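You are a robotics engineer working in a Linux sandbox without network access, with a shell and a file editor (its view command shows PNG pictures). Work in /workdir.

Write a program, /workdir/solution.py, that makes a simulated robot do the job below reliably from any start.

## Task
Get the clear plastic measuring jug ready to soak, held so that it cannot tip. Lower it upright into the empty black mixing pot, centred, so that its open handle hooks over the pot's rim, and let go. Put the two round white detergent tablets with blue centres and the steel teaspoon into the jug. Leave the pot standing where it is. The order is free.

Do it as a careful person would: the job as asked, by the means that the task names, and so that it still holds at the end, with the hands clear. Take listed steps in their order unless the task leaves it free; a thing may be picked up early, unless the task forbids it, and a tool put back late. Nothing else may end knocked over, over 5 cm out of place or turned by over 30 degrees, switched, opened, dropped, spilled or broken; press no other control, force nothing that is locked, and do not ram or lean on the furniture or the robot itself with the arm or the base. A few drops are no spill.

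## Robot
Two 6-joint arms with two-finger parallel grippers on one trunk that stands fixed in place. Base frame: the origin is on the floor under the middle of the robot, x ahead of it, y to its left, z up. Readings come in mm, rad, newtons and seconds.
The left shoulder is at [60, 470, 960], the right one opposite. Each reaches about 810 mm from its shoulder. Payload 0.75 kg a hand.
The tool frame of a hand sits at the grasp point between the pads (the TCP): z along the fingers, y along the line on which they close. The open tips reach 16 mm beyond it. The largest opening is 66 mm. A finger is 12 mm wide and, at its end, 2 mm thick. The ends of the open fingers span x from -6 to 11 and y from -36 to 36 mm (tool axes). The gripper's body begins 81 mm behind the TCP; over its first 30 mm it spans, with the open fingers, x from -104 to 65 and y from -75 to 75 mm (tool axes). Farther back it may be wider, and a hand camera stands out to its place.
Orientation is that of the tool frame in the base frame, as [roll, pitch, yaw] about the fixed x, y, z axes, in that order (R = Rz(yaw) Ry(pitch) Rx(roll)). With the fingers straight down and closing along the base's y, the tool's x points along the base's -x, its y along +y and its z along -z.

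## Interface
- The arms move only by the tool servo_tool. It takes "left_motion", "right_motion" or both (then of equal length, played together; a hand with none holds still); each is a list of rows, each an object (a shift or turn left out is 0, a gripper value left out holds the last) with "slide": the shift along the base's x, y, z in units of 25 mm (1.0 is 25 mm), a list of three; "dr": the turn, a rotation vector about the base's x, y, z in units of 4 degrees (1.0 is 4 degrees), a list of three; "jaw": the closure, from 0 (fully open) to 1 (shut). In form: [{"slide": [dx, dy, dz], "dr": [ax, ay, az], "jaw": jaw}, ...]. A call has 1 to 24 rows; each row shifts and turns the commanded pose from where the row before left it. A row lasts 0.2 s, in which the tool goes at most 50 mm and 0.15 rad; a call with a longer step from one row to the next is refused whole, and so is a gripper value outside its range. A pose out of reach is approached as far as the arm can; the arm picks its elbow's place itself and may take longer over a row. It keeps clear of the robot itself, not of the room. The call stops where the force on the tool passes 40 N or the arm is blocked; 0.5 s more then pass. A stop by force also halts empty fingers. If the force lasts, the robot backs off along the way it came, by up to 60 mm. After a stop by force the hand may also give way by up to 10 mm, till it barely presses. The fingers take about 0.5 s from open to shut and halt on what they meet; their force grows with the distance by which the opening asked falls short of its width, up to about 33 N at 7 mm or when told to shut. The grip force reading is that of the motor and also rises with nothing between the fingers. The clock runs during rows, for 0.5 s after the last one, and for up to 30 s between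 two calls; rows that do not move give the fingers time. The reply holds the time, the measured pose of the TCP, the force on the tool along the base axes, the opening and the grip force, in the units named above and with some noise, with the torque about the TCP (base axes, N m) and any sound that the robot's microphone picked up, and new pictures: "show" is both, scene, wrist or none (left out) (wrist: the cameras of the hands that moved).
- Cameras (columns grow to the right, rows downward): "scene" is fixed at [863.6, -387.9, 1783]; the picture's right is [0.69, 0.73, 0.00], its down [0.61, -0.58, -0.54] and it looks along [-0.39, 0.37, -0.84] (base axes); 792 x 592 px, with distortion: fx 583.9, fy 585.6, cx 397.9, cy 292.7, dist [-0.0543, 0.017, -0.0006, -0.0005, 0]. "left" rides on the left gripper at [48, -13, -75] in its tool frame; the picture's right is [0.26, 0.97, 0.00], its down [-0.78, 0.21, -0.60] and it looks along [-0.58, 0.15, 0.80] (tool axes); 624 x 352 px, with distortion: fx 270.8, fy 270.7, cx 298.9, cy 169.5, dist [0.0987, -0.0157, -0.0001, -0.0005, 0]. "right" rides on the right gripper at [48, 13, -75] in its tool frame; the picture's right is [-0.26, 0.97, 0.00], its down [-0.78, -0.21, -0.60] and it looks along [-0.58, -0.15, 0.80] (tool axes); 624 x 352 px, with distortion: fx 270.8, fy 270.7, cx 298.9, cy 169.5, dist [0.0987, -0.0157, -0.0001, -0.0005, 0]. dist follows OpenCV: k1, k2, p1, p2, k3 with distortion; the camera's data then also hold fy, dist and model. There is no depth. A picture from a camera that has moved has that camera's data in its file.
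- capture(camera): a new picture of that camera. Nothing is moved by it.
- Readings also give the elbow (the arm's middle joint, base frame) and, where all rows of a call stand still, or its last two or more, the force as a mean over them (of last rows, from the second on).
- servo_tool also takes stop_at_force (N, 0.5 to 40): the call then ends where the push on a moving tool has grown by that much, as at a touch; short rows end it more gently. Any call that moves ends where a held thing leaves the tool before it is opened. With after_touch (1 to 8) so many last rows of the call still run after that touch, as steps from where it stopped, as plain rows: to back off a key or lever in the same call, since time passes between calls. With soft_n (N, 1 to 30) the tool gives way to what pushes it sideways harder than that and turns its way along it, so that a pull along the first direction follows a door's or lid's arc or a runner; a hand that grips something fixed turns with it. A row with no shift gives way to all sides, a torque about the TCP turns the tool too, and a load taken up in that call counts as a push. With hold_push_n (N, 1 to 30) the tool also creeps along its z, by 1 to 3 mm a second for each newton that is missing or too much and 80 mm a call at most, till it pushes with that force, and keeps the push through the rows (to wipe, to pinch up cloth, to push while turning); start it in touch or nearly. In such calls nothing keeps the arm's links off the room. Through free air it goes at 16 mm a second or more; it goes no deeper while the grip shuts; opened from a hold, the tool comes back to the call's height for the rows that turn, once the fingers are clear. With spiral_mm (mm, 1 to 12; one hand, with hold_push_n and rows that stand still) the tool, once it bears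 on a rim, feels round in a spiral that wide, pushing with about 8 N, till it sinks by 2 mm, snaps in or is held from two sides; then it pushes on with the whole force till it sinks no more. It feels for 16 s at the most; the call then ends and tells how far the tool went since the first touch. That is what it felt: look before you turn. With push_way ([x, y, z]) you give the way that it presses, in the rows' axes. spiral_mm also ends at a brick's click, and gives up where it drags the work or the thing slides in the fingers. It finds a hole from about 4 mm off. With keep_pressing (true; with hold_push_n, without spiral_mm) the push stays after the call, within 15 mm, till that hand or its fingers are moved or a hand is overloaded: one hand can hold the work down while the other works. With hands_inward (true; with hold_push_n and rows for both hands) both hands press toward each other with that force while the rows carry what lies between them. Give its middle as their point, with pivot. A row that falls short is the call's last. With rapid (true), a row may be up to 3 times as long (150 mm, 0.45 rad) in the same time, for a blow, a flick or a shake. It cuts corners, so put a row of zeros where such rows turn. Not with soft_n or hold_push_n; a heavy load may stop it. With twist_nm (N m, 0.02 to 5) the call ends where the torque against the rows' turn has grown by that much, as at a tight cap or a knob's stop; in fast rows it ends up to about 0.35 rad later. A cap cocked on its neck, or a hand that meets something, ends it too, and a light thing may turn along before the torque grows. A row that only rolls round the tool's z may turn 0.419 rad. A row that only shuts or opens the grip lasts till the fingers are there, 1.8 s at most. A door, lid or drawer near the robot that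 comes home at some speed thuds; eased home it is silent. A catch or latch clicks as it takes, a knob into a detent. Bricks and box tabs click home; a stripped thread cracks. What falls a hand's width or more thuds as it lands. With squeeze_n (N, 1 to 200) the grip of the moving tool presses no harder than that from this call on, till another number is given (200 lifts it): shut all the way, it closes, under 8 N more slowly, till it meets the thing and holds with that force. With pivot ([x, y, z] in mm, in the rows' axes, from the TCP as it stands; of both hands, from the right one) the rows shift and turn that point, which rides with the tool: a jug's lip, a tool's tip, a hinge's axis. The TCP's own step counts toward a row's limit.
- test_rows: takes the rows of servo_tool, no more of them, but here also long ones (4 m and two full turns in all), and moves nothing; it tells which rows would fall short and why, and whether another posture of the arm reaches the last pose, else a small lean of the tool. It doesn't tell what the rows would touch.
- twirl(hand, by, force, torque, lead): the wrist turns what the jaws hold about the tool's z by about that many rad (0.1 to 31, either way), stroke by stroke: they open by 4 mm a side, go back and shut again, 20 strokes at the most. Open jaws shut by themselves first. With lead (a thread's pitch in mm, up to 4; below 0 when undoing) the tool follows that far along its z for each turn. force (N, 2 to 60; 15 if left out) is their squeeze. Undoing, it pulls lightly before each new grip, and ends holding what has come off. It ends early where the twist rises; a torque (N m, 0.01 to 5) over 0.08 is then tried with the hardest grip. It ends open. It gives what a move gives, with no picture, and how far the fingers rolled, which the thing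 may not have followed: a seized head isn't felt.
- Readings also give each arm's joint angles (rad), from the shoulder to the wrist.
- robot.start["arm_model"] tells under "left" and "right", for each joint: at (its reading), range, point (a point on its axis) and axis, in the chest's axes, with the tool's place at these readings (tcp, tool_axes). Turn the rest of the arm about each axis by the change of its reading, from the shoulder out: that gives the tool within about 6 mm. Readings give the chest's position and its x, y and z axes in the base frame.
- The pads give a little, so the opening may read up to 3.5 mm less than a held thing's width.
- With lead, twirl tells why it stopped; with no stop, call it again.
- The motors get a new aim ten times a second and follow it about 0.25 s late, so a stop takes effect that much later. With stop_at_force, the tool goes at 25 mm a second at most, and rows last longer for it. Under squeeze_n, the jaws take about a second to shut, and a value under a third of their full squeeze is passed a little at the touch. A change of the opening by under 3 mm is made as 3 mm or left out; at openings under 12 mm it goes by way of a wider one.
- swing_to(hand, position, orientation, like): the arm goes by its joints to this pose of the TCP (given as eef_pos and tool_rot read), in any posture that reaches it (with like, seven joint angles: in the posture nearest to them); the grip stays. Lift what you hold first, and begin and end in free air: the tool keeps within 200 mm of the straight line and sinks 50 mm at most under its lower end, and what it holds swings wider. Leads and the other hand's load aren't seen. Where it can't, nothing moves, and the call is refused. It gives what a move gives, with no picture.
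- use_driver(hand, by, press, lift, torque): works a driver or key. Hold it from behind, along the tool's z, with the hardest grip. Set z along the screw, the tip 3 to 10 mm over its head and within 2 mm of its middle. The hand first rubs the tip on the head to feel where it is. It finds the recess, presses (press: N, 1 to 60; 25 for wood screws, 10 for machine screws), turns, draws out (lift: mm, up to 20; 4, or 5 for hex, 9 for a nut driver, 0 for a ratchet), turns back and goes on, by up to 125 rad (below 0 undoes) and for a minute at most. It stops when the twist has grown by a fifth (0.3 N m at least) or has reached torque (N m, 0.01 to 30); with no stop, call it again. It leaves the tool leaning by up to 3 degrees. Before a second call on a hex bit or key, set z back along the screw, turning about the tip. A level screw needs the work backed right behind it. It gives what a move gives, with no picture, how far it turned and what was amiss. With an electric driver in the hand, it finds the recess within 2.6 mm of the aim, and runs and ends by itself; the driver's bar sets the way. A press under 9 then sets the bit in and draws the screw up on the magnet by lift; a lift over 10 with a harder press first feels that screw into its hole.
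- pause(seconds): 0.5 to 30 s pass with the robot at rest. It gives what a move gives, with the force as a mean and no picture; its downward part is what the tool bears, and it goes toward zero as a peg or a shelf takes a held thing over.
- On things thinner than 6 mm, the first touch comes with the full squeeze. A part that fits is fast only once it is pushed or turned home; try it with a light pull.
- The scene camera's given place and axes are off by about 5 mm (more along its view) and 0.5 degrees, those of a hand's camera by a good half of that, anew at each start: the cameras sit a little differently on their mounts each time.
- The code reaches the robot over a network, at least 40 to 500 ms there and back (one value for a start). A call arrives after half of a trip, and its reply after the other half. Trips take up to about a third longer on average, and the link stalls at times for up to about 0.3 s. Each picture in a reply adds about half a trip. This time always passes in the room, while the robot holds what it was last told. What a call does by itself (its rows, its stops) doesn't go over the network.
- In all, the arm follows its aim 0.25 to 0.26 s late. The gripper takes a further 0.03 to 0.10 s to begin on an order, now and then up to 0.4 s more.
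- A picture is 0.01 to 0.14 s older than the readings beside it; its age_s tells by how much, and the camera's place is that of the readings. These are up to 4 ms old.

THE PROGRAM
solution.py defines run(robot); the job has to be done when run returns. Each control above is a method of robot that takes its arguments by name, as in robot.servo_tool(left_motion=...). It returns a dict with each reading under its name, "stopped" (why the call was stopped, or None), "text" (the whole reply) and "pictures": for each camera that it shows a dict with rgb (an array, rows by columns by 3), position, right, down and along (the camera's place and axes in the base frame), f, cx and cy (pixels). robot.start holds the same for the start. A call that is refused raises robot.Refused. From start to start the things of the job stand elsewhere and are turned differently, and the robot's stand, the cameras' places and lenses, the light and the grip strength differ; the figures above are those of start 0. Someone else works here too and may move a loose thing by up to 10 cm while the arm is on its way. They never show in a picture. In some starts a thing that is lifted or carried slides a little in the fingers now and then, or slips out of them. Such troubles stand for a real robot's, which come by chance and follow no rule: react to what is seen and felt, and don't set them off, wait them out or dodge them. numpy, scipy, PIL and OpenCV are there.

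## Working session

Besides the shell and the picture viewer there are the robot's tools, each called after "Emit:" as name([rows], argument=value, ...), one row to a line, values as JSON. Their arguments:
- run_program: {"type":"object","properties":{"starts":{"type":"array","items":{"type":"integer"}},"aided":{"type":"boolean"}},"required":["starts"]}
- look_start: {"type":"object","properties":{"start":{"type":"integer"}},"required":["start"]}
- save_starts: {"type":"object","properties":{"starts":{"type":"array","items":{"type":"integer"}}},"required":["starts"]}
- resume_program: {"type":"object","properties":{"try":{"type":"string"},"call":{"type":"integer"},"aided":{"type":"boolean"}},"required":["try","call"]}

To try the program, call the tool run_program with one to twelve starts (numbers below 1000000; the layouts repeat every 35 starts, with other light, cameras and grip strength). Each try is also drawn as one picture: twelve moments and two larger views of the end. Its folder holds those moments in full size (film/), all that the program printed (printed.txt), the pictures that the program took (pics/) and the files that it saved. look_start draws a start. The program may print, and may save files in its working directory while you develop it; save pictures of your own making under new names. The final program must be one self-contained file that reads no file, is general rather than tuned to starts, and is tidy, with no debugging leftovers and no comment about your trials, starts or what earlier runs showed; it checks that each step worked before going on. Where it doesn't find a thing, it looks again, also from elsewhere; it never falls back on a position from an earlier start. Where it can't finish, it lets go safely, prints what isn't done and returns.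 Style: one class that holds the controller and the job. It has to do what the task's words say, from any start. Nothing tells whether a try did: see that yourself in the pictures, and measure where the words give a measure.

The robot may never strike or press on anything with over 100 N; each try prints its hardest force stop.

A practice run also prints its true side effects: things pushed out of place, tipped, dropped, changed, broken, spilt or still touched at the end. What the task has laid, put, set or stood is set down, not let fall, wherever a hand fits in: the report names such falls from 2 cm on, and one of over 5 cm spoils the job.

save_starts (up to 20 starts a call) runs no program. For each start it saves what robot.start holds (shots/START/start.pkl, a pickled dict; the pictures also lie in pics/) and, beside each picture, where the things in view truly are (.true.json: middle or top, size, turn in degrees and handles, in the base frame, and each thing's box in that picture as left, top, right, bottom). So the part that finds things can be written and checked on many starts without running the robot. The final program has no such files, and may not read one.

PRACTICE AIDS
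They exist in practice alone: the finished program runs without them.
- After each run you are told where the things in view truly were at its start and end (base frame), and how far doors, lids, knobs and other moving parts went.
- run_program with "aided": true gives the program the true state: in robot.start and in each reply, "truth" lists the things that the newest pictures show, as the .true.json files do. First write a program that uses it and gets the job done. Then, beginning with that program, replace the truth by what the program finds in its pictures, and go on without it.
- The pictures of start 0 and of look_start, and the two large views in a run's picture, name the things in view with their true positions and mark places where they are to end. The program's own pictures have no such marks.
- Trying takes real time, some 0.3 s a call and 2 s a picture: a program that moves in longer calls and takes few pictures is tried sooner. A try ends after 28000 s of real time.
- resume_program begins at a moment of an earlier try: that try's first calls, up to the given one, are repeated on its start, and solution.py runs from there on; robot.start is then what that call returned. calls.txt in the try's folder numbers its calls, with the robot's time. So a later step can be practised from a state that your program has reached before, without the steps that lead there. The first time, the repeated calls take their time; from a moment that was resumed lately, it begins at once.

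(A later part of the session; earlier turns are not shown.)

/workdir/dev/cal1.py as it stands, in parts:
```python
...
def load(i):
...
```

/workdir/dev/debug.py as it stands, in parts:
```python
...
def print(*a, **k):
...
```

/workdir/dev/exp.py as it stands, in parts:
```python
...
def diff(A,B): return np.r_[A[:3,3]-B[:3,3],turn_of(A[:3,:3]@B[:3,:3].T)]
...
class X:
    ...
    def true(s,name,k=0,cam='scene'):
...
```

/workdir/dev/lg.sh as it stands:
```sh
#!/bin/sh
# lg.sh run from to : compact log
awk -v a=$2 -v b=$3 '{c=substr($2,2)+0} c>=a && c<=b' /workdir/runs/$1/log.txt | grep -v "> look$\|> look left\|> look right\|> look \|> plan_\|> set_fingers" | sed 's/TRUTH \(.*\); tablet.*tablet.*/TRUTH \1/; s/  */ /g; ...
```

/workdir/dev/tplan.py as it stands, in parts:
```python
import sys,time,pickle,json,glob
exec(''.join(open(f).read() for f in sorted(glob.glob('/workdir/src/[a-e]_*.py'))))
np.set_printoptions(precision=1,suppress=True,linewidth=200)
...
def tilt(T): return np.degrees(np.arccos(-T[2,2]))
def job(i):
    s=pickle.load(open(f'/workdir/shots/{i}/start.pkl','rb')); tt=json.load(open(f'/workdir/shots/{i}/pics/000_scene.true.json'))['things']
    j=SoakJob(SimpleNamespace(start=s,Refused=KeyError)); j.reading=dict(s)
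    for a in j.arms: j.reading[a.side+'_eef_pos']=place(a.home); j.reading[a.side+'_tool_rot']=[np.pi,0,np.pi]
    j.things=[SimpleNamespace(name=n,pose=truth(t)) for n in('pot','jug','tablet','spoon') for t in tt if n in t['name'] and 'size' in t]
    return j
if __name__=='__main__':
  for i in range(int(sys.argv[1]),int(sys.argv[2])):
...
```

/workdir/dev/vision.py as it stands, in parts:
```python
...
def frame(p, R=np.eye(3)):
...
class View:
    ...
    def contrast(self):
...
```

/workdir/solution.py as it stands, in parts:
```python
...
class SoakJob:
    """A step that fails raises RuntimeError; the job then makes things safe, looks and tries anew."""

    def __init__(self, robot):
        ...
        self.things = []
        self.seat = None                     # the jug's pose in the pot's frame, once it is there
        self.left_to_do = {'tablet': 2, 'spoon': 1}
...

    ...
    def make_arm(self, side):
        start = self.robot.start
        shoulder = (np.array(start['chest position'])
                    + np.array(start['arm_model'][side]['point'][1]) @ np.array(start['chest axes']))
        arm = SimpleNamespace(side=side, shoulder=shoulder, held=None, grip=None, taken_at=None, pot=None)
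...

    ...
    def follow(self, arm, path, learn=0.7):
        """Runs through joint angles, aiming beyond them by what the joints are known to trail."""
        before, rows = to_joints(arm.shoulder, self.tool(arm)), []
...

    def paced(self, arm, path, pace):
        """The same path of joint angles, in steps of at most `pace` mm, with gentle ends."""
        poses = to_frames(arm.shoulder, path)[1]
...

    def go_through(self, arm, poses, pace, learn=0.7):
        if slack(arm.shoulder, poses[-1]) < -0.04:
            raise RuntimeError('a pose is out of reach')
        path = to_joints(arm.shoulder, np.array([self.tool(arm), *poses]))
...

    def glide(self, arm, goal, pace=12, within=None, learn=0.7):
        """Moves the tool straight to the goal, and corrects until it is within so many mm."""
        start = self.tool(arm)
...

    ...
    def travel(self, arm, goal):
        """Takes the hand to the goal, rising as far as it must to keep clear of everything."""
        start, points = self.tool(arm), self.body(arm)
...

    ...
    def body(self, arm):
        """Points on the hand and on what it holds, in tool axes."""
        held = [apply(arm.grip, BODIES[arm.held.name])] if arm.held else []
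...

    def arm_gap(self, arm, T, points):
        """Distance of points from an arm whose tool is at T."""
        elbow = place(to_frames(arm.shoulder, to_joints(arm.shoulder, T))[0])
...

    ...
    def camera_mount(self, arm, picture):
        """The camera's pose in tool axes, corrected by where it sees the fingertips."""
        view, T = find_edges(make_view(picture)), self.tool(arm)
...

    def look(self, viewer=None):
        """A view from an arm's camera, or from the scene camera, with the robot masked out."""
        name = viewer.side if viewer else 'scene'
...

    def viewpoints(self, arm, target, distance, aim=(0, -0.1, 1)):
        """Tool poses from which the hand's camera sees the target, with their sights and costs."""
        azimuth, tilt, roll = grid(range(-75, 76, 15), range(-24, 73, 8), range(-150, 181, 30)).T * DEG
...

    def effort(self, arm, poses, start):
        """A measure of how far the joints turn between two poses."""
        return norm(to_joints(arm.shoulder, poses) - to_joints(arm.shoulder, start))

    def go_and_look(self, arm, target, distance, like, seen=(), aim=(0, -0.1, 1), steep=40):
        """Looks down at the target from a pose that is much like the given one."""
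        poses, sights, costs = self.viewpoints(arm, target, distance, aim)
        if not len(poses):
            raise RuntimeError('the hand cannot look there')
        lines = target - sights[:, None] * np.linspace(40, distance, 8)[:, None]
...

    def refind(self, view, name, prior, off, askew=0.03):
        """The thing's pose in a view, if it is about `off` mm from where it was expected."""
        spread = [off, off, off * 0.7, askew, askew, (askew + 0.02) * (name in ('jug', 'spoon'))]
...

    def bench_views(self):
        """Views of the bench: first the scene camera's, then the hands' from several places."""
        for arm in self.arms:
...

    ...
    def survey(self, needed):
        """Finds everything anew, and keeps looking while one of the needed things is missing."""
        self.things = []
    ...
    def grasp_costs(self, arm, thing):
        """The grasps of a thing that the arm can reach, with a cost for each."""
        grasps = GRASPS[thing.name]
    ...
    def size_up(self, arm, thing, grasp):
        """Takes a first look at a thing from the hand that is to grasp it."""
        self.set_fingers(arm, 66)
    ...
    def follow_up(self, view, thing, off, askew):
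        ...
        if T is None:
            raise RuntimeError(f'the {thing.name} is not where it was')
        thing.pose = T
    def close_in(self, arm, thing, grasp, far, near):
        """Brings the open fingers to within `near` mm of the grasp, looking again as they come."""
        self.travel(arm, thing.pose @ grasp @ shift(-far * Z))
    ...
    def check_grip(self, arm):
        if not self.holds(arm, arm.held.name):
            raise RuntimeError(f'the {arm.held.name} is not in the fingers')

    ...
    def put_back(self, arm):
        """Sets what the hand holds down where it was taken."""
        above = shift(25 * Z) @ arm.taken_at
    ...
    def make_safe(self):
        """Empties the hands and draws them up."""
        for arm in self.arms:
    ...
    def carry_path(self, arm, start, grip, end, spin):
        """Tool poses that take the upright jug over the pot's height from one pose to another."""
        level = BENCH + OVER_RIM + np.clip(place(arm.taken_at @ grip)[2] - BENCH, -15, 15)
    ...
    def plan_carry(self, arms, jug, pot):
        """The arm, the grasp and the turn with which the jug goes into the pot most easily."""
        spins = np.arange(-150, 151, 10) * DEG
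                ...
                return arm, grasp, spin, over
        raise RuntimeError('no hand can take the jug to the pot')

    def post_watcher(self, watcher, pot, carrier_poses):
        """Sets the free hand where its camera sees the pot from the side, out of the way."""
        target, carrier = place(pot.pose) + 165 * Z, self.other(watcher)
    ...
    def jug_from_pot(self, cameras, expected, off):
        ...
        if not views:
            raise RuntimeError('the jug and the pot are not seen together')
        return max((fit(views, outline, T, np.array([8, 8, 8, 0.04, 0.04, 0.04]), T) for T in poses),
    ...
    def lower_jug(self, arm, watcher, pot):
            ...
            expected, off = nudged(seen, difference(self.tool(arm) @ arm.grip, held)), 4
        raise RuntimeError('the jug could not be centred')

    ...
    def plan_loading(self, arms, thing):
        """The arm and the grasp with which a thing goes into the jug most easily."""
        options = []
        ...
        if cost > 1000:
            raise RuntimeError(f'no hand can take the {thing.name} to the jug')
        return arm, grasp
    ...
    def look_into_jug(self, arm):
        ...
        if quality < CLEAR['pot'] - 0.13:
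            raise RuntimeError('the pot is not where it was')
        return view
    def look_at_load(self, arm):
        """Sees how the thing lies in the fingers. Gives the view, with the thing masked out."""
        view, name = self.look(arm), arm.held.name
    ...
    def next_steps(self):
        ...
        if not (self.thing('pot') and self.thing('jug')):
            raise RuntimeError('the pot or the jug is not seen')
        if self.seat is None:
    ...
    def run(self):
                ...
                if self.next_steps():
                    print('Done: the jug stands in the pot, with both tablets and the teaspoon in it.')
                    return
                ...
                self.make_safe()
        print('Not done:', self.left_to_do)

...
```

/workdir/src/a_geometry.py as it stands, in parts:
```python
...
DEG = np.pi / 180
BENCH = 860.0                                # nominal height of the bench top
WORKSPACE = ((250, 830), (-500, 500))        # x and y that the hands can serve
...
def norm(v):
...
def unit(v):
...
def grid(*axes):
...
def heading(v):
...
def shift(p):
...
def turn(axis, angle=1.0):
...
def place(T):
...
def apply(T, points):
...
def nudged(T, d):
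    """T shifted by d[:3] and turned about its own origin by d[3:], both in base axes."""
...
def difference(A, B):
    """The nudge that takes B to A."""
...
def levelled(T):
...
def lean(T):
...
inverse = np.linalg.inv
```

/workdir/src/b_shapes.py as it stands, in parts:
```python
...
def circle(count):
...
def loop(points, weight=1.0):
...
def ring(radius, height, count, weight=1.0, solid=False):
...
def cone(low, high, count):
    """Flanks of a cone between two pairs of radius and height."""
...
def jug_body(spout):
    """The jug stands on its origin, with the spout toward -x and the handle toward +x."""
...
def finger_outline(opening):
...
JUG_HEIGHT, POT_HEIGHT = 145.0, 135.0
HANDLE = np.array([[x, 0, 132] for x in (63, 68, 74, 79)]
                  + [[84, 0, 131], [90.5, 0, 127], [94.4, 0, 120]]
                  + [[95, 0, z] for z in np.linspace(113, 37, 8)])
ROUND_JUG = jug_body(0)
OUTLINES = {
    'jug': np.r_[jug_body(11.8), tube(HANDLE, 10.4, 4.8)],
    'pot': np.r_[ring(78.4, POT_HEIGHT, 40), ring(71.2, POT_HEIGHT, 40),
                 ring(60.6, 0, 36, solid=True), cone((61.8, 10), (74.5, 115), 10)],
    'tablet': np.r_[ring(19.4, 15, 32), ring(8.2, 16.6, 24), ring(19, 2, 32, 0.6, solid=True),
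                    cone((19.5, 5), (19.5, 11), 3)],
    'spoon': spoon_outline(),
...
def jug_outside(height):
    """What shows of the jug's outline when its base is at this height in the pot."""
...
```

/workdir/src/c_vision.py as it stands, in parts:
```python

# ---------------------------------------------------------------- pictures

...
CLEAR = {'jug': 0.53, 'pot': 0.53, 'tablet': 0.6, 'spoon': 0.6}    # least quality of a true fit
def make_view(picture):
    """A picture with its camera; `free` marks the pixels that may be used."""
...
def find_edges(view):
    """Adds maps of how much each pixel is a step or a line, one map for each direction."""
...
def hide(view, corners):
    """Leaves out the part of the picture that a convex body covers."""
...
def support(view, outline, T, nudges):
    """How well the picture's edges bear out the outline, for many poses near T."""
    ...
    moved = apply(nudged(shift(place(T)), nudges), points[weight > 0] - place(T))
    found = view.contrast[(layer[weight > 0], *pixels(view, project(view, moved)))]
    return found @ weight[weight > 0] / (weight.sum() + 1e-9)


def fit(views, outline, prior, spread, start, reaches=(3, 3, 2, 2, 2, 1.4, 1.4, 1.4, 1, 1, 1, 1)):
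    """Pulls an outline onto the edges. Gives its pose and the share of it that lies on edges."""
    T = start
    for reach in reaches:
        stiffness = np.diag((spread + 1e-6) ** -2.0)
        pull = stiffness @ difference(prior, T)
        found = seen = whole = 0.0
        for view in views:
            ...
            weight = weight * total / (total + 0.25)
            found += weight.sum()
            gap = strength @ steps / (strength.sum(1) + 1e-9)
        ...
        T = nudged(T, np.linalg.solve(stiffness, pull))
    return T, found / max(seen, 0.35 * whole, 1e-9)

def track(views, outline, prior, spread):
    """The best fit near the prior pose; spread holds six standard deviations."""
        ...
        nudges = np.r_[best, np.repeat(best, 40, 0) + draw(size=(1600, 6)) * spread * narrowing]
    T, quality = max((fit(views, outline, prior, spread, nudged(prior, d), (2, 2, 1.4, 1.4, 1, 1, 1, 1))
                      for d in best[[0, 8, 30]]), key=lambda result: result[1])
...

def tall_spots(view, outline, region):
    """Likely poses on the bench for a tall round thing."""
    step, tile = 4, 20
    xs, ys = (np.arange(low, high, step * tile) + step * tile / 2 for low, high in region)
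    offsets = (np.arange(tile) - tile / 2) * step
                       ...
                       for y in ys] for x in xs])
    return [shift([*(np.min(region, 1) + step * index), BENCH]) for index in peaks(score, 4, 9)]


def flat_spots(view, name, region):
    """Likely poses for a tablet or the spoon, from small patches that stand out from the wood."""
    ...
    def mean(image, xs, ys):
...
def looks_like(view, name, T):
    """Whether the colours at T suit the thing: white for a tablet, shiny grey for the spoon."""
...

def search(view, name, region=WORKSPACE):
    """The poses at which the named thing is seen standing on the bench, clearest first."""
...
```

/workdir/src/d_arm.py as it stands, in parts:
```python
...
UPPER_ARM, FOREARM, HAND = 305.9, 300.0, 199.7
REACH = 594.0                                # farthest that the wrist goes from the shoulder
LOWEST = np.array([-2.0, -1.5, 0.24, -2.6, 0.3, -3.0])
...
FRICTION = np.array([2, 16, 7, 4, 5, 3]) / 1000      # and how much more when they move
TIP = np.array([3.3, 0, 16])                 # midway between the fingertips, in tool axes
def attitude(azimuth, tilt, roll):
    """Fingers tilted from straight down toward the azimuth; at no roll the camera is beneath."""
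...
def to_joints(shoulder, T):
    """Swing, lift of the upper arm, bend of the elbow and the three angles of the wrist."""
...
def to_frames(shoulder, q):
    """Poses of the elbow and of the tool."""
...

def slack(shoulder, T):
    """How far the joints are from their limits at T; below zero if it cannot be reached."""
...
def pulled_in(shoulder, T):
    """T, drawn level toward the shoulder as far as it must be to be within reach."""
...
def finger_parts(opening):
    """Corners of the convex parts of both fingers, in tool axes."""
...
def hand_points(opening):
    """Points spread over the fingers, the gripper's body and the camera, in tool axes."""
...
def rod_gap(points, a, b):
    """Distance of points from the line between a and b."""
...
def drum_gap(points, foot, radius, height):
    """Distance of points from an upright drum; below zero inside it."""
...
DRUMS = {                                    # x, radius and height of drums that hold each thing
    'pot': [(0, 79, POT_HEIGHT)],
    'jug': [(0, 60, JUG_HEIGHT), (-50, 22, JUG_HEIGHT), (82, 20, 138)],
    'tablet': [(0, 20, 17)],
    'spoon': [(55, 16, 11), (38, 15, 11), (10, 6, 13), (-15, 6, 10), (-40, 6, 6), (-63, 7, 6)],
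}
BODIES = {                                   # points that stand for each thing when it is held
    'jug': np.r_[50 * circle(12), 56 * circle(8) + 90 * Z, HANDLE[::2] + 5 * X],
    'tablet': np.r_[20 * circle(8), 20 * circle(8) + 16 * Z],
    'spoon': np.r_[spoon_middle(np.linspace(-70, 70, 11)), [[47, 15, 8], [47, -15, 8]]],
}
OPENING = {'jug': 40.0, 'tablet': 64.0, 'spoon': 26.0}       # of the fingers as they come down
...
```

View /workdir/dev/m1.png

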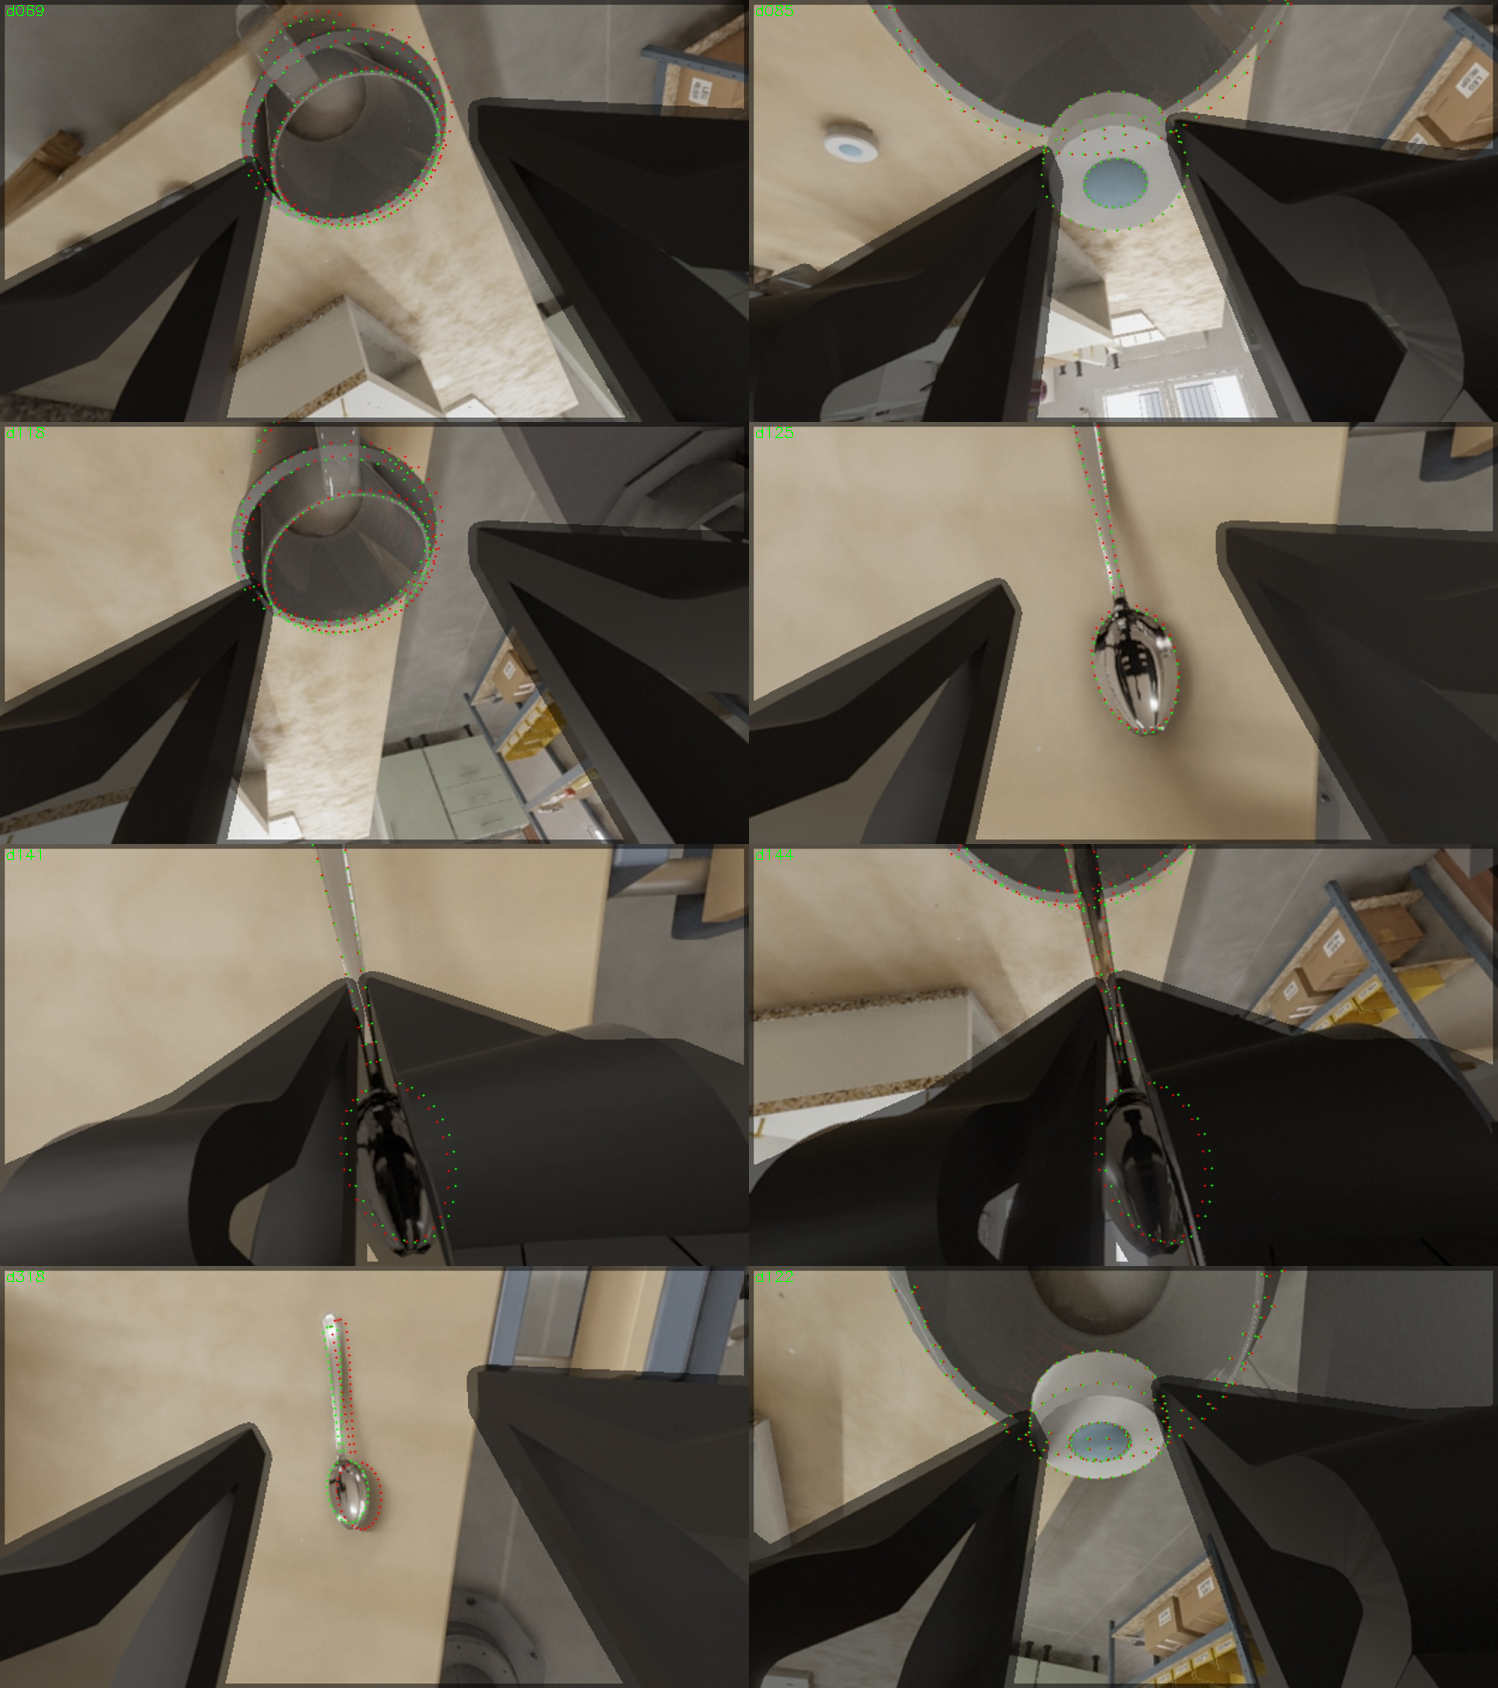

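```bash
cd /workdir/runs; rm ../dev/m1.png; python3 - <<'EOF'
import cv2,numpy as np,glob,pickle
ims=[]
for r,ns in (('014_start0',(68,90,113,178)),('014_start1',(57,79,102,140)),('014_start2',(64,91,129,164))):
    for n in ns:
        f=glob.glob(f'{r}/t{n:03d}_*o146.pkl')[0]; im=pickle.load(open(f,'rb'))[0][0]['rgb'][20:250,185:415,::-1]
        ims.append(cv2.resize((255*(im/255.)**.7).astype(np.uint8),None,fx=1.4,fy=1.4,interpolation=cv2.INTER_CUBIC))
cv2.imwrite('../dev/m1.png',np.vstack([np.hstack(ims[k:k+4]) for k in (0,4,8)]))
EOF
```

```text
(no output)
```

View /workdir/dev/m1.png

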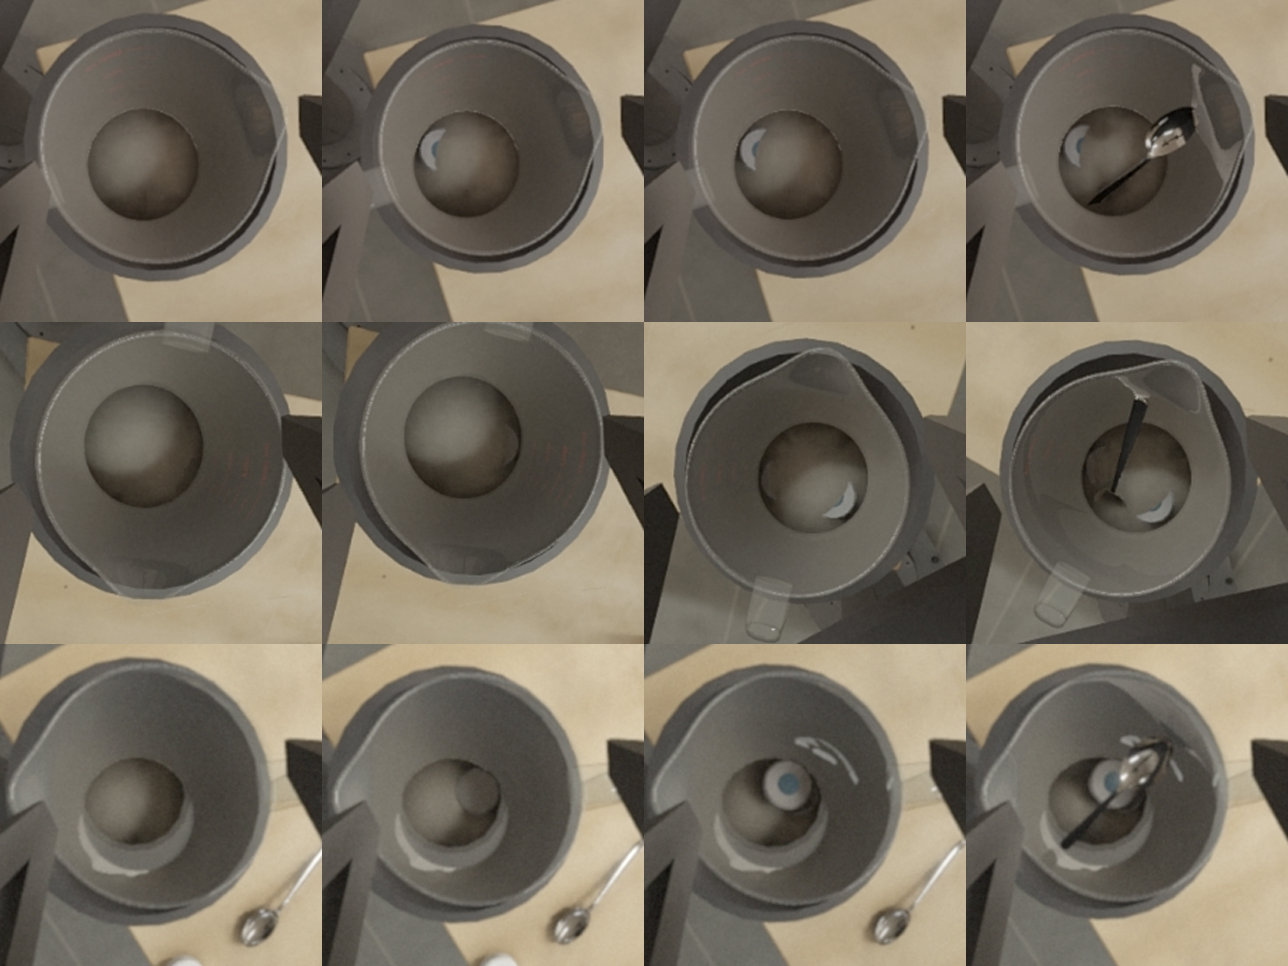

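```bash
cd /workdir/runs; for r in 0 1 2; do echo start $r; grep "TRUTH" 014_start$r/log.txt | python3 -c "
import sys,re
last=None
for l in sys.stdin:
    m=re.findall(r'(tablet|teaspoon) \[([^\]]*)\] yaw \S+ \{.tilt.: (\d+)',l); m=[(a[:3],[int(float(x)) for x in b.split()],int(c)) for a,b,c in m]; m=[x for x in m if 875<x[1][2]<960 and x[1][0]<420]
    if m and m!=last: print(l.split()[1],m); last=m
"; done; grep -h "TEXT" 014_start[012]/log.txt | cut -c1-200 | head -20; cat 014_start0/calls.txt | sed -n '84,92p' | cut -c1-200
```

```text
start 0
c90 [('tab', [331, 9, 892], 2)]
c113 [('tab', [331, 10, 892], 2), ('tab', [372, 19, 893], 2)]
c139 [('tab', [331, 10, 892], 2)]
c178 [('tab', [331, 10, 892], 2), ('tea', [370, 9, 936], 48)]
start 1
c79 [('tab', [363, -39, 892], 179)]
c102 [('tab', [325, -68, 892], 1), ('tab', [360, -37, 892], 179)]
c140 [('tab', [325, -68, 892], 1), ('tab', [363, -38, 892], 179), ('tea', [357, -52, 936], 50)]
start 2
c91 [('tab', [359, 49, 901], 175)]
c129 [('tab', [359, 48, 901], 175), ('tab', [349, 50, 917], 5)]
c132 [('tab', [349, 50, 917], 5)]
c164 [('tab', [359, 48, 901], 175), ('tab', [349, 50, 917], 5), ('tea', [346, 32, 945], 38)]
 151.9 c86        TEXT ['heard: thud']
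 121.4 c75        TEXT ['heard: thud']
 166.5 c98        TEXT ['heard: thud']
 227.3 c125       TEXT ['heard: thud']
84 149.0 s servo_tool
85 151.9 s servo_tool
86 153.2 s servo_tool
87 155.3 s servo_tool
88 157.1 s servo_tool
89 161.9 s servo_tool
90 162.3 s capture
91 165.3 s servo_tool
92 170.1 s servo_tool
```

```bash
cd /workdir/runs
../dev/lg.sh 014_start5 78 87 150 | grep -v TRUTH | cut -c1-150; grep "c\(73\|82\|89\|106\) .*TRUTH" 014_start5/log.txt | cut -c1-150; ls 014_start5/film
```

```text
 131.5 c78 at [-2.4 1.2 -3.9] [ 0.5 0.5 -0.1]  F [2.4 0.6 4.8] w 65.9
 131.5 c79 track tablet d079 q=0.84 [689.2 -121.4 858.7 | -0.2 -0.1 0.0] moved [-3.9 8.8 -1.4] [-0.2 -0.1 -0. ]
 131.5 c79 > close_in right tablet [-8.4 -3.1 19.6 | -180.0 45.0 -160.0] 60 26
 131.5 c79 > travel right [640.8 -138.8 920.7 | -179.7 45.1 -159.8]
 136.1 c80 at [ 0.4 -0.5 -12.8] [-0.4 0.9 0.2]  F [18.3 11.2 -4.4] w 65.9
 136.1 c81 track tablet d081 q=0.81 [692.4 -120.9 859.5 | 0.0 -1.3 -0.0] moved [3.2 0.5 0.8] [ 0.2 -1.2 -0. ]
 136.1 c81 > glide right [665.8 -130.3 896.9 | -179.4 46.2 -159.6]
 136.1 c82 TEXT ['the right forearm leant on something, up to 12 N']
 138.3 c83 TEXT ['the right forearm leant on something, up to 22 N']
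 139.1 c84 TEXT ['the right forearm leant on something, up to 25 N']
 139.9 c85 TEXT ['the right forearm leant on something, up to 38 N', 'hardest press of base, trunk or arm so far: 38 N']
 140.7 c86 TEXT ['the right forearm leant on something, up to 38 N', 'hardest press of base, trunk or arm so far: 38 N']
 141.4 c87 STOPPED stopped in row 1 (right hand): the arm was blocked (forearm on something outside); the commanded pose is now the measured one
 141.4 c87 TEXT ['the right forearm leant on something, up to 41 N', 'hardest press of base, trunk or arm so far: 41 N', 'stops so far: 1', 'stopped i
 142.7 c87 PRINT Trouble: stopped in row 1 (right hand): the arm was blocked (forearm on something outside); the commanded pose is now the measured on
 142.7 c87 > make_safe
 142.7 c87 > rise right 70
 120.0 c73         TRUTH jug [ 422. -131.  964.] yaw 64.0 {'tilt': 2}; pot [ 413. -146.  927.] yaw 52.0 {'tilt': 0}; tablet [ 694. -121.  868.] yaw 44
00_0s.png
01_18s.png
02_38s.png
03_52s.png
04_64s.png
05_74s.png
06_98s.png
07_120s.png
08_136s.png
09_158s.png
10_178s.png
11_203s.png
```

```bash
cd /workdir; cp -r src dev/src_v1; cat > src/e_job.py <<'EOF'


# ---------------------------------------------------------------- controller and job

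SEAT = (21.0, 33.0)      # lowest and highest that the jug's base comes to rest above the pot's
OFF_CENTRE = 4.0         # with the jug this far toward its handle, its spout has as much room
OVER_RIM = POT_HEIGHT + 27
ROUNDS = 14


class SoakJob:
    """A step that fails raises RuntimeError; the job then makes things safe, looks and tries anew."""

    def __init__(self, robot):
        self.robot = robot
        self.reading = robot.start
        self.things = []
        self.seat = None                     # the jug's pose in the pot's frame, once it is there
        self.seatings = 0
        self.tried = []                      # tool poses of the grasps that have been set out for
        self.left_to_do = {'tablet': 2, 'spoon': 1}
        self.arms = [self.make_arm(side) for side in ('left', 'right')]
        self.scene_eye = np.array(robot.start['pictures']['scene']['position'], float)

    # ------------------------------------------------------------ moving

    def make_arm(self, side):
        start = self.robot.start
        shoulder = (np.array(start['chest position'])
                    + np.array(start['arm_model'][side]['point'][1]) @ np.array(start['chest axes']))
        arm = SimpleNamespace(side=side, shoulder=shoulder, held=None, grip=None, taken_at=None,
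                              pot=None, home=shift(shoulder + [240, 0, 200]) @ attitude(0, 0, 0))
        arm.aim, arm.lag, arm.drag = self.tool(arm), SAG, np.zeros(6)
        arm.camera = self.camera_mount(arm, start['pictures'][side])
        return arm

    def other(self, arm):
        return self.arms[arm is self.arms[0]]

    def tool(self, arm):
        roll, pitch, yaw = self.reading[arm.side + '_tool_rot']
        return (shift(self.reading[arm.side + '_eef_pos'])
                @ turn(Z, yaw) @ turn(Y, pitch) @ turn(X, roll))

    def opening(self, arm):
        return self.reading[arm.side + '_width']

    def send(self, arm, rows, **options):
        for first in range(0, len(rows), 24):
            self.reading = self.robot.servo_tool(
                **{arm.side + '_motion': rows[first:first + 24]}, **options)
            if self.reading['stopped']:
                arm.aim, arm.lag = self.tool(arm), SAG
                raise RuntimeError(self.reading['stopped'])

    def set_fingers(self, arm, opening, squeeze=200):
        self.send(arm, [{'jaw': 1 - opening / 66}, {}], squeeze_n=squeeze)

    def follow(self, arm, path, learn=0.7):
        """Runs through joint angles, aiming beyond them by what the joints are known to trail."""
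        before, rows = to_joints(arm.shoulder, self.tool(arm)), []
        for q in path:
            arm.drag = np.clip(arm.drag + (q - before) / 0.003, -1, 1)
            before, angles = q, q + arm.lag + FRICTION * arm.drag
            angles[2] = max(angles[2], 0.12)
            aim = to_frames(arm.shoulder, angles)[1]
            d = difference(aim, arm.aim)
            count = int(max(norm(d[:3]) / 48, norm(d[3:]) / 0.145)) + 1
            rows += [{'slide': (d[:3] / 25 / count).tolist(),
                      'dr': (d[3:] / (4 * DEG) / count).tolist()}] * count
            arm.aim = aim
        self.send(arm, rows)
        if 'leant on' in self.reading['text']:
            raise RuntimeError(f'the {arm.side} arm touches something')
        short = path[-1] - to_joints(arm.shoulder, self.tool(arm))
        arm.lag = np.clip(arm.lag + learn * short, -0.07, 0.07)

    def paced(self, arm, path, pace):
        """The same path of joint angles, in steps of at most `pace` mm, with gentle ends."""
        poses = to_frames(arm.shoulder, path)[1]
        steps = np.array([difference(b, a) for a, b in zip(poses, poses[1:])])
        way = np.r_[0, np.cumsum(np.maximum(norm(steps[:, :3]), 300 * norm(steps[:, 3:])) + 1e-6)]
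        count = int(way[-1] / pace) + 3
        speed = np.minimum(np.minimum(np.arange(count) + 0.7, count - 0.3 - np.arange(count)), 2.7)
        at = np.cumsum(speed) / speed.sum() * way[-1]
        return np.stack([np.interp(at, way, angles) for angles in path.T], -1)

    def go_through(self, arm, poses, pace):
        if slack(arm.shoulder, poses[-1]) < -0.04:
            raise RuntimeError('a pose is out of reach')
        path = to_joints(arm.shoulder, np.array([self.tool(arm), *poses]))
        self.follow(arm, self.paced(arm, path, pace))

    def glide(self, arm, goal, pace, within):
        """Moves the tool straight to the goal, and corrects until it is within so many mm."""
        start, lag = self.tool(arm), arm.lag
        steps = np.linspace(0, 1, 9)[1:, None] * difference(goal, start)
        self.go_through(arm, nudged(start, steps), pace)
        misses = []
        while True:
            d = difference(goal, self.tool(arm))
            misses.append(max(norm(d[:3]), 120 * norm(d[3:])))
            if misses[-1] < within or len(misses) > 6:
                return
            if len(misses) > 2 and min(misses[-2:]) > max(0.85 * misses[-3], 3.5):
                arm.lag = lag                # something bears the hand: do not press on
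                return self.ease(arm)
            self.follow(arm, [to_joints(arm.shoulder, goal)])

    def ease(self, arm):
        """Stops pressing, and stays."""
        self.follow(arm, [to_joints(arm.shoulder, self.tool(arm))], learn=0)

    def feel_down(self, arm, goal, highest, lowest, firm):
        """Lowers the tool to where it is borne, between two heights reckoned from the goal.

        It counts as borne once it stays `firm` mm above its aim.
        """
        height = place(self.tool(arm) - goal)[2]
        while height > lowest - firm:
            height -= 2
            step = shift(height * Z) @ goal
            self.follow(arm, [to_joints(arm.shoulder, step)], learn=0.3 * (height > highest))
            if place(self.tool(arm) - step)[2] > firm + shortfall(highest, height + firm):
                break
        self.ease(arm)

    def rise(self, arm, by):
        lifts = shift(np.linspace(0, by, 7)[1:, None] * Z)
        self.go_through(arm, pulled_in(arm.shoulder, lifts @ self.tool(arm)), 14)

    def travel(self, arm, goal):
        """Takes the hand to the goal, rising as far as it must to keep clear of everything."""
        start, points = self.tool(arm), self.body(arm)
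        routes = []
        for level in np.arange(BENCH, BENCH + 400, 30):
            raised = [pulled_in(arm.shoulder, shift(shortfall(place(T)[2], level) * Z) @ T)
                      for T in (start, goal)]
            q = to_joints(arm.shoulder, np.array([start, *raised, goal]))
            path = np.concatenate([np.linspace(a, b, 16) for a, b in zip(q, q[1:])])
            poses = to_frames(arm.shoulder, path)[1]
            gaps = self.clearance(arm, poses, points)
            wanted = np.minimum(np.minimum(gaps[0] - 1 + norm(place(poses - start)) / 4,
                                           gaps[-1] - 1 + norm(place(poses - goal)) / 4), 45)
            routes.append((min((gaps - wanted).min(), 0), -level, path))
            if routes[-1][0] == 0:
                break
        path = max(routes, key=lambda route: route[:2])[2]
        self.follow(arm, self.paced(arm, path, 24 if arm.held else 36))

    def away(self, arm):
        return norm(place(self.tool(arm) - arm.home)) > 40

    def park(self, arm):
        if self.away(arm):
            self.travel(arm, arm.home)

    # ------------------------------------------------------------ room to move

    def thing(self, name):
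        return next((thing for thing in self.things if thing.name == name), None)

    def body(self, arm):
        """Points on the hand and on what it holds, in tool axes."""
        held = [apply(arm.grip, BODIES[arm.held.name])] if arm.held else []
        return np.concatenate([hand_points(self.opening(arm)), *held])

    def arm_gap(self, arm, T, points):
        """Distance of points from an arm whose tool is at T."""
        wrist, body, tip = apply(T, [[0, 0, -HAND], [-20, 0, -110], TIP])
        return np.minimum.reduce([rod_gap(points, elbow_at(arm.shoulder, T), wrist) - LIMB,
                                  rod_gap(points, wrist, tip) - LIMB, norm(points - body) - 110])

    def gap(self, arm, points, but=()):
        """For each set of points, its least distance from the things and from the other arm."""
        gaps = [self.arm_gap(self.other(arm), self.tool(self.other(arm)), points)]
        for thing in self.things:
            if not any(thing is t for t in (arm.held, *but)):
                gaps += [drum_gap(points, apply(thing.pose, x * X), radius, height)
                         for x, radius, height in DRUMS[thing.name]]
        return np.min([gap.min(-1) for gap in gaps], 0)

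    def clearance(self, arm, poses, points, but=(), bench=BENCH):
        """For each tool pose, the room round the forearm and round points given in tool axes."""
        forearm = np.linspace(elbow_at(arm.shoulder, poses), apply(poses, -HAND * Z), 9, axis=-2)
        points = apply(poses, points)
        return np.minimum.reduce([self.gap(arm, points, but), self.gap(arm, forearm) - LIMB,
                                  points[..., 2].min(-1) - bench])

    def effort(self, arm, poses, start):
        """A measure of how far the joints turn between two poses."""
        return norm(to_joints(arm.shoulder, poses) - to_joints(arm.shoulder, start))

    # ------------------------------------------------------------ seeing

    def camera_mount(self, arm, picture):
        """The camera's pose in tool axes, corrected by where it sees the fingertips."""
        view, T = find_edges(make_view(picture)), self.tool(arm)
        fingers, quality = track([view], finger_outline(self.opening(arm)), T, [2.5] * 3 + [0.004] * 3)
        camera = shift(view.eye - (place(fingers - T) if quality > 0.55 else 0))
        camera[:3, :3] = view.axes
        return inverse(T) @ camera

    def look(self, viewer=None):
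        """A view from an arm's camera, or from the scene camera, with the robot masked out."""
        name = viewer.side if viewer else 'scene'
        view = make_view(self.robot.capture(camera=name)['pictures'][name])
        for arm in self.arms:
            T = self.tool(arm)
            if arm is viewer:
                view.eye = place(T @ arm.camera)
            else:
                around = grid([-35, 35], [-35, 35], [-35, 35])
                wrist = apply(T, around - HAND * Z)
                hide(view, np.r_[elbow_at(arm.shoulder, T) + around, wrist])
                hide(view, np.r_[apply(T, grid([-35, 65], [-75, 75], [-75])), wrist])
            for part in finger_parts(self.opening(arm)):
                hide(view, apply(T, part))
        return find_edges(view)

    def viewpoints(self, arm, target, distance, aim):
        """Tool poses from which the hand's camera sees the target, with their sights and costs."""
        azimuth, tilt, roll = grid(range(-75, 76, 15), range(-24, 73, 8), range(-150, 181, 30)).T * DEG
        R = attitude(heading(target - arm.shoulder) + azimuth, tilt, roll)
        sights = apply(R, arm.camera[:3, :3] @ unit(np.array(aim, float)))
        poses = shift(target - distance * sights - apply(R, place(arm.camera))) @ R
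        keep = (slack(arm.shoulder, poses) > 0.1) & (sights[:, 2] < -0.1)
        room = self.clearance(arm, poses[keep], self.body(arm)[::3])
        keep[keep] = room > 20
        if not keep.any():
            raise RuntimeError('the hand cannot look there')
        return poses[keep], sights[keep], shortfall(room[room > 20], 60) ** 2 / 10

    def go_and_look(self, arm, target, distance, like, seen=(), steep=40):
        """Looks down at the target from a pose that is much like the given one."""
        poses, sights, costs = self.viewpoints(arm, target, distance, (0, -0.12, 1))
        lines = target - sights[:, None] * np.linspace(40, distance, 8)[:, None]
        costs += (shortfall(self.gap(arm, lines, seen), 30) + steep * (1 + sights[:, 2])
                  + 15 * self.effort(arm, poses, like))
        self.set_fingers(arm, 66)
        self.travel(arm, poses[costs.argmin()])
        return self.look(arm)

    def refind(self, view, thing, prior, off, askew):
        """The thing's pose in a view, if it is about `off` mm from where it was expected."""
        spread = [off, off, min(off, 7), askew, askew, (askew + 0.02) * (thing.name in HANDLED)]
        T, quality = track([view], thing.outline, prior, spread)
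        return T if quality > CLEAR[thing.name] - 0.05 and looks_like(view, thing.name, T) else None

    def bench_views(self):
        """Views of the bench: first the scene camera's, then the hands' from several places."""
        for arm in self.arms:
            self.park(arm)
        yield self.look()
        for x, inward in ((560, 330), (420, 430), (680, 250), (520, 120)):
            for arm in self.arms:
                target = np.array([x, arm.shoulder[1] - inward * np.sign(arm.shoulder[1]), BENCH])
                yield self.go_and_look(arm, target, 400, arm.home, self.things)
                self.park(arm)

    def count(self, name):
        return sum(thing.name == name for thing in self.things)

    def note(self, name, found, most=1):
        """Adds the found things that are not known yet, up to so many of the kind."""
        for thing in found:
            apart = {name: 34, 'pot': 75 * (name != 'jug')}
            if self.count(name) < most and all(
                    norm(place(thing.pose - known.pose)[:2]) >= apart.get(known.name, 0)
                    for known in self.things):
                self.things.append(thing)

    def survey(self, needed):
        """Finds everything anew, and keeps looking while one of the needed things is missing."""
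        self.things, self.seat = [], None
        for arm in self.arms:
            arm.pot = None
        for view in self.bench_views():
            self.note('pot', search(view, 'pot'))
            pot = self.thing('pot')
            if pot and not self.thing('jug'):
                beside = [jug for jug in search(view, 'jug') if norm(place(jug.pose - pot.pose)) > 100]
                self.note('jug', clearest_first(beside + search_pot(view, pot.pose)))
                jug = self.thing('jug')
                if jug and jug.outline is not OUTLINES['jug']:
                    self.seat = inverse(pot.pose) @ jug.pose
            if pot:
                hide(view, apply(pot.pose, np.r_[60 * circle(12), 77 * circle(12) + POT_HEIGHT * Z]))
            self.note('tablet', search(view, 'tablet'), 2)
            self.note('spoon', search(view, 'spoon'))
            if all(self.count(name) >= n for name, n in {'pot': 1, 'jug': 1, **needed}.items()):
                return

    # ------------------------------------------------------------ taking and letting go

    def grasp_costs(self, arm, thing):
        """The grasps of a thing that the arm can reach, with a cost for each."""
        grasps = GRASPS[thing.name]
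        poses = thing.pose @ grasps
        room = np.minimum(slack(arm.shoulder, poses), slack(arm.shoulder, poses @ shift(-60 * Z)))
        grasps, poses, room = grasps[room > 0.02], poses[room > 0.02], room[room > 0.02]
        hand = hand_points(OPENING[thing.name])
        gap = np.minimum.reduce([
            self.clearance(arm, poses, hand, [thing], bench=0),
            self.clearance(arm, poses @ shift(-60 * Z), hand_points(66)[::2], [thing], bench=0),
            apply(grasps, hand[hand[:, 2] < -50])[..., 2].min(-1) + 4])
        if thing.name == 'jug':
            gap = np.minimum(gap, rod_gap(apply(grasps, hand), HANDLE[0], HANDLE[6]).min(-1) - 6)
        costs = strain(room) + shortfall(gap, 18) ** 2 / 3 + 1000 * (gap < 4)
        for T in self.tried[:-1]:
            costs += 15 * (norm(place(poses - T)) < 30) * (self.effort(arm, poses, T) < 0.3)
        return grasps, costs + 2 * self.effort(arm, poses, arm.home)

    def size_up(self, arm, thing, grasp):
        """Takes a first look at a thing from the hand that is to grasp it."""
        self.tried.append(thing.pose @ grasp)
        middle = apply(thing.pose, BODIES[thing.name]).mean(0)
        around = [thing, self.thing('pot')] if self.seat is not None and thing.name == 'jug' else [thing]
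        view = self.go_and_look(arm, middle, 300 if thing.name == 'jug' else 220,
                                thing.pose @ grasp, around)
        self.follow_up(view, thing, 14, 0.04)

    def follow_up(self, view, thing, off, askew):
        T = self.refind(view, thing, thing.pose, off, askew)
        if T is None:
            raise RuntimeError(f'the {thing.name} is not where it was')
        thing.pose = T

    def close_in(self, arm, thing, grasp, far, near):
        """Brings the open fingers to within `near` mm of the grasp, looking again as they come."""
        self.travel(arm, thing.pose @ grasp @ shift(-far * Z))
        self.follow_up(self.look(arm), thing, 7, 0.025)
        for _ in range(3):
            before = thing.pose @ grasp
            self.glide(arm, before @ shift(-near * Z), 12, 2.5)
            self.follow_up(self.look(arm), thing, 3, 0.012)
            if norm(apply(thing.pose @ grasp, TIP) - apply(before, TIP)) < 5:
                break
        self.set_fingers(arm, OPENING[thing.name])

    def holds(self, arm):
        low, high = HELD_OPENING[arm.held.name]
        return low < self.opening(arm) < high

    def check_grip(self, arm):
        if not self.holds(arm):
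            raise RuntimeError(f'the {arm.held.name} is not in the fingers')

    def grip(self, arm, thing, grasp):
        self.set_fingers(arm, 0, 18 if thing.name == 'tablet' else 200)
        arm.held, arm.grip, arm.taken_at = thing, inverse(grasp), self.tool(arm)
        self.check_grip(arm)

    def let_go(self, arm):
        self.set_fingers(arm, min(self.opening(arm) + (8 if self.opening(arm) > 20 else 15), 66))
        arm.held = None

    def put_back(self, arm):
        """Sets what the hand holds down where it was taken."""
        above = shift(14 * Z) @ arm.taken_at
        if norm(place(self.tool(arm) - arm.taken_at)[:2]) > 30:
            if arm.held.name == 'jug':
                start, spin = self.tool(arm) @ arm.grip, difference(above, self.tool(arm))[5]
                self.go_through(arm, self.carry_path(arm, start, arm.grip, above @ arm.grip, spin), 16)
            else:
                self.rise(arm, 20 + 2 * shortfall(self.clearance(arm, self.tool(arm), self.body(arm)), 10))
                self.travel(arm, pulled_in(arm.shoulder, shift(20 * Z) @ above))
        self.glide(arm, above, 8, 4)
        self.feel_down(arm, arm.taken_at, 10, -2, 4)

    def make_safe(self):
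        """Empties the hands and draws them up."""
        for arm in self.arms:
            steps = [self.put_back] if arm.held and self.holds(arm) else []
            steps += [self.let_go] if arm.held or self.opening(arm) < 10 else []
            steps += [lambda arm: self.rise(arm, 70)] if self.away(arm) else []
            for step in steps:
                self.attempt(step, arm)

    def attempt(self, step, *arguments):
        """Runs a step. Gives its result, or None if it failed."""
        try:
            return step(*arguments)
        except (RuntimeError, self.robot.Refused) as trouble:
            print('Trouble:', trouble)
            return None

    # ------------------------------------------------------------ the jug

    def carry_path(self, arm, start, grip, end, spin):
        """Tool poses that take the upright jug over the pot's height from one pose to another."""
        a, b = place(start), place(end)
        level = max(a[2], b[2], min(a[2], b[2]) + 30)
        corners = [a, [*a[:2], level], [*b[:2], level], b]
        if a[2] > b[2]:
            corners[1][2] = corners[2][2] = max(level, b[2] + OVER_RIM - 10)
        points = np.concatenate([np.linspace(p, q, 10) for p, q in zip(corners, corners[1:])])
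        spins = np.r_[np.zeros(10), np.linspace(0, spin, 10), np.full(10, spin)]
        poses = shift(points) @ turn(Z, spins) @ shift(-a) @ start
        return pulled_in(arm.shoulder, poses @ inverse(grip))

    def plan_carry(self, arms, jug, pot):
        """The arm, the grasp and the turn with which the jug goes into the pot most easily."""
        spins = np.arange(-150, 151, 10) * DEG * (self.seat is None)
        options = []
        for arm in arms:
            grasps, costs = self.grasp_costs(arm, jug)
            over = (shift(place(pot.pose) + OVER_RIM * Z) @ turn(Z, spins)[:, None]
                    @ shift(-place(jug.pose)) @ jug.pose @ grasps)
            room = np.minimum(slack(arm.shoulder, over),
                              slack(arm.shoulder, shift((SEAT[0] - OVER_RIM) * Z) @ over))
            costs = (costs + strain(room) + 6 * np.abs(spins)[:, None]
                     + 4 * self.effort(arm, over, jug.pose @ grasps)
                     + 200 * shortfall(-grasps[:, 2, 2], 0.8) ** 1.5)
            options += [(costs[i, j], arm, grasps[j], spins[i], over[i, j]) for i, j in
                        zip(*np.unravel_index(np.argsort(costs, None)[:150], costs.shape))]
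        for cost, arm, grasp, spin, over in sorted(options, key=lambda option: option[0]):
            path = self.carry_path(arm, jug.pose, inverse(grasp), over @ inverse(grasp), spin)
            points = np.r_[hand_points(4), apply(inverse(grasp), BODIES['jug'])]
            if cost < 1000 and (self.seat is not None or (
                    slack(arm.shoulder, path).min() > 0
                    and np.abs(np.diff(to_joints(arm.shoulder, path), axis=0)).max() < 1
                    and self.clearance(arm, path[9:], points, [jug]).min() > 8)):
                return arm, grasp, spin, over
        raise RuntimeError('no hand can take the jug to the pot')

    def post_watcher(self, watcher, pot, carrier_poses):
        """Sets the free hand where its camera sees the pot from the side, out of the way."""
        target, carrier = place(pot.pose) + 165 * Z, self.other(watcher)
        poses, sights, costs = self.viewpoints(watcher, target, 310, Z)
        points = apply(poses, self.body(watcher)[::3])
        lines = target - sights[:, None] * np.linspace(60, 310, 6)[:, None]
        for T in carrier_poses:
            costs += shortfall(self.arm_gap(carrier, T, points).min(-1), 70)
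            costs += shortfall(self.arm_gap(carrier, T, lines).min(-1), 40) / 2
        to_scene = unit(self.scene_eye - target)
        scene_line = target + to_scene * np.linspace(0, 400, 9)[:, None]
        costs += [shortfall(self.arm_gap(watcher, T, scene_line).min(), 90) / 2 for T in poses]
        costs += (100 * np.abs(sights[:, 2] + 0.42) + 30 * (sights @ to_scene) ** 2
                  + 8 * self.effort(watcher, poses, watcher.home)
                  + 40 * np.abs(apply(poses, watcher.camera[:3, 0]) - place(poses))[:, 2])
        self.set_fingers(watcher, 66)
        self.travel(watcher, poses[costs.argmin()])

    def jug_from_pot(self, cameras, expected, off):
        """The held jug's pose in the pot's frame. A camera's error drops out, as it sees both."""
        outline, views, poses = jug_outside(place(expected)[2]), [], []
        for camera in cameras:
            view = self.look(camera.arm)
            pot = self.refind(view, self.thing('pot'), camera.pot, off,
                              0.003 + 0.003 * off * bool(camera.arm))
            if pot is None:
                continue
            camera.pot = pot
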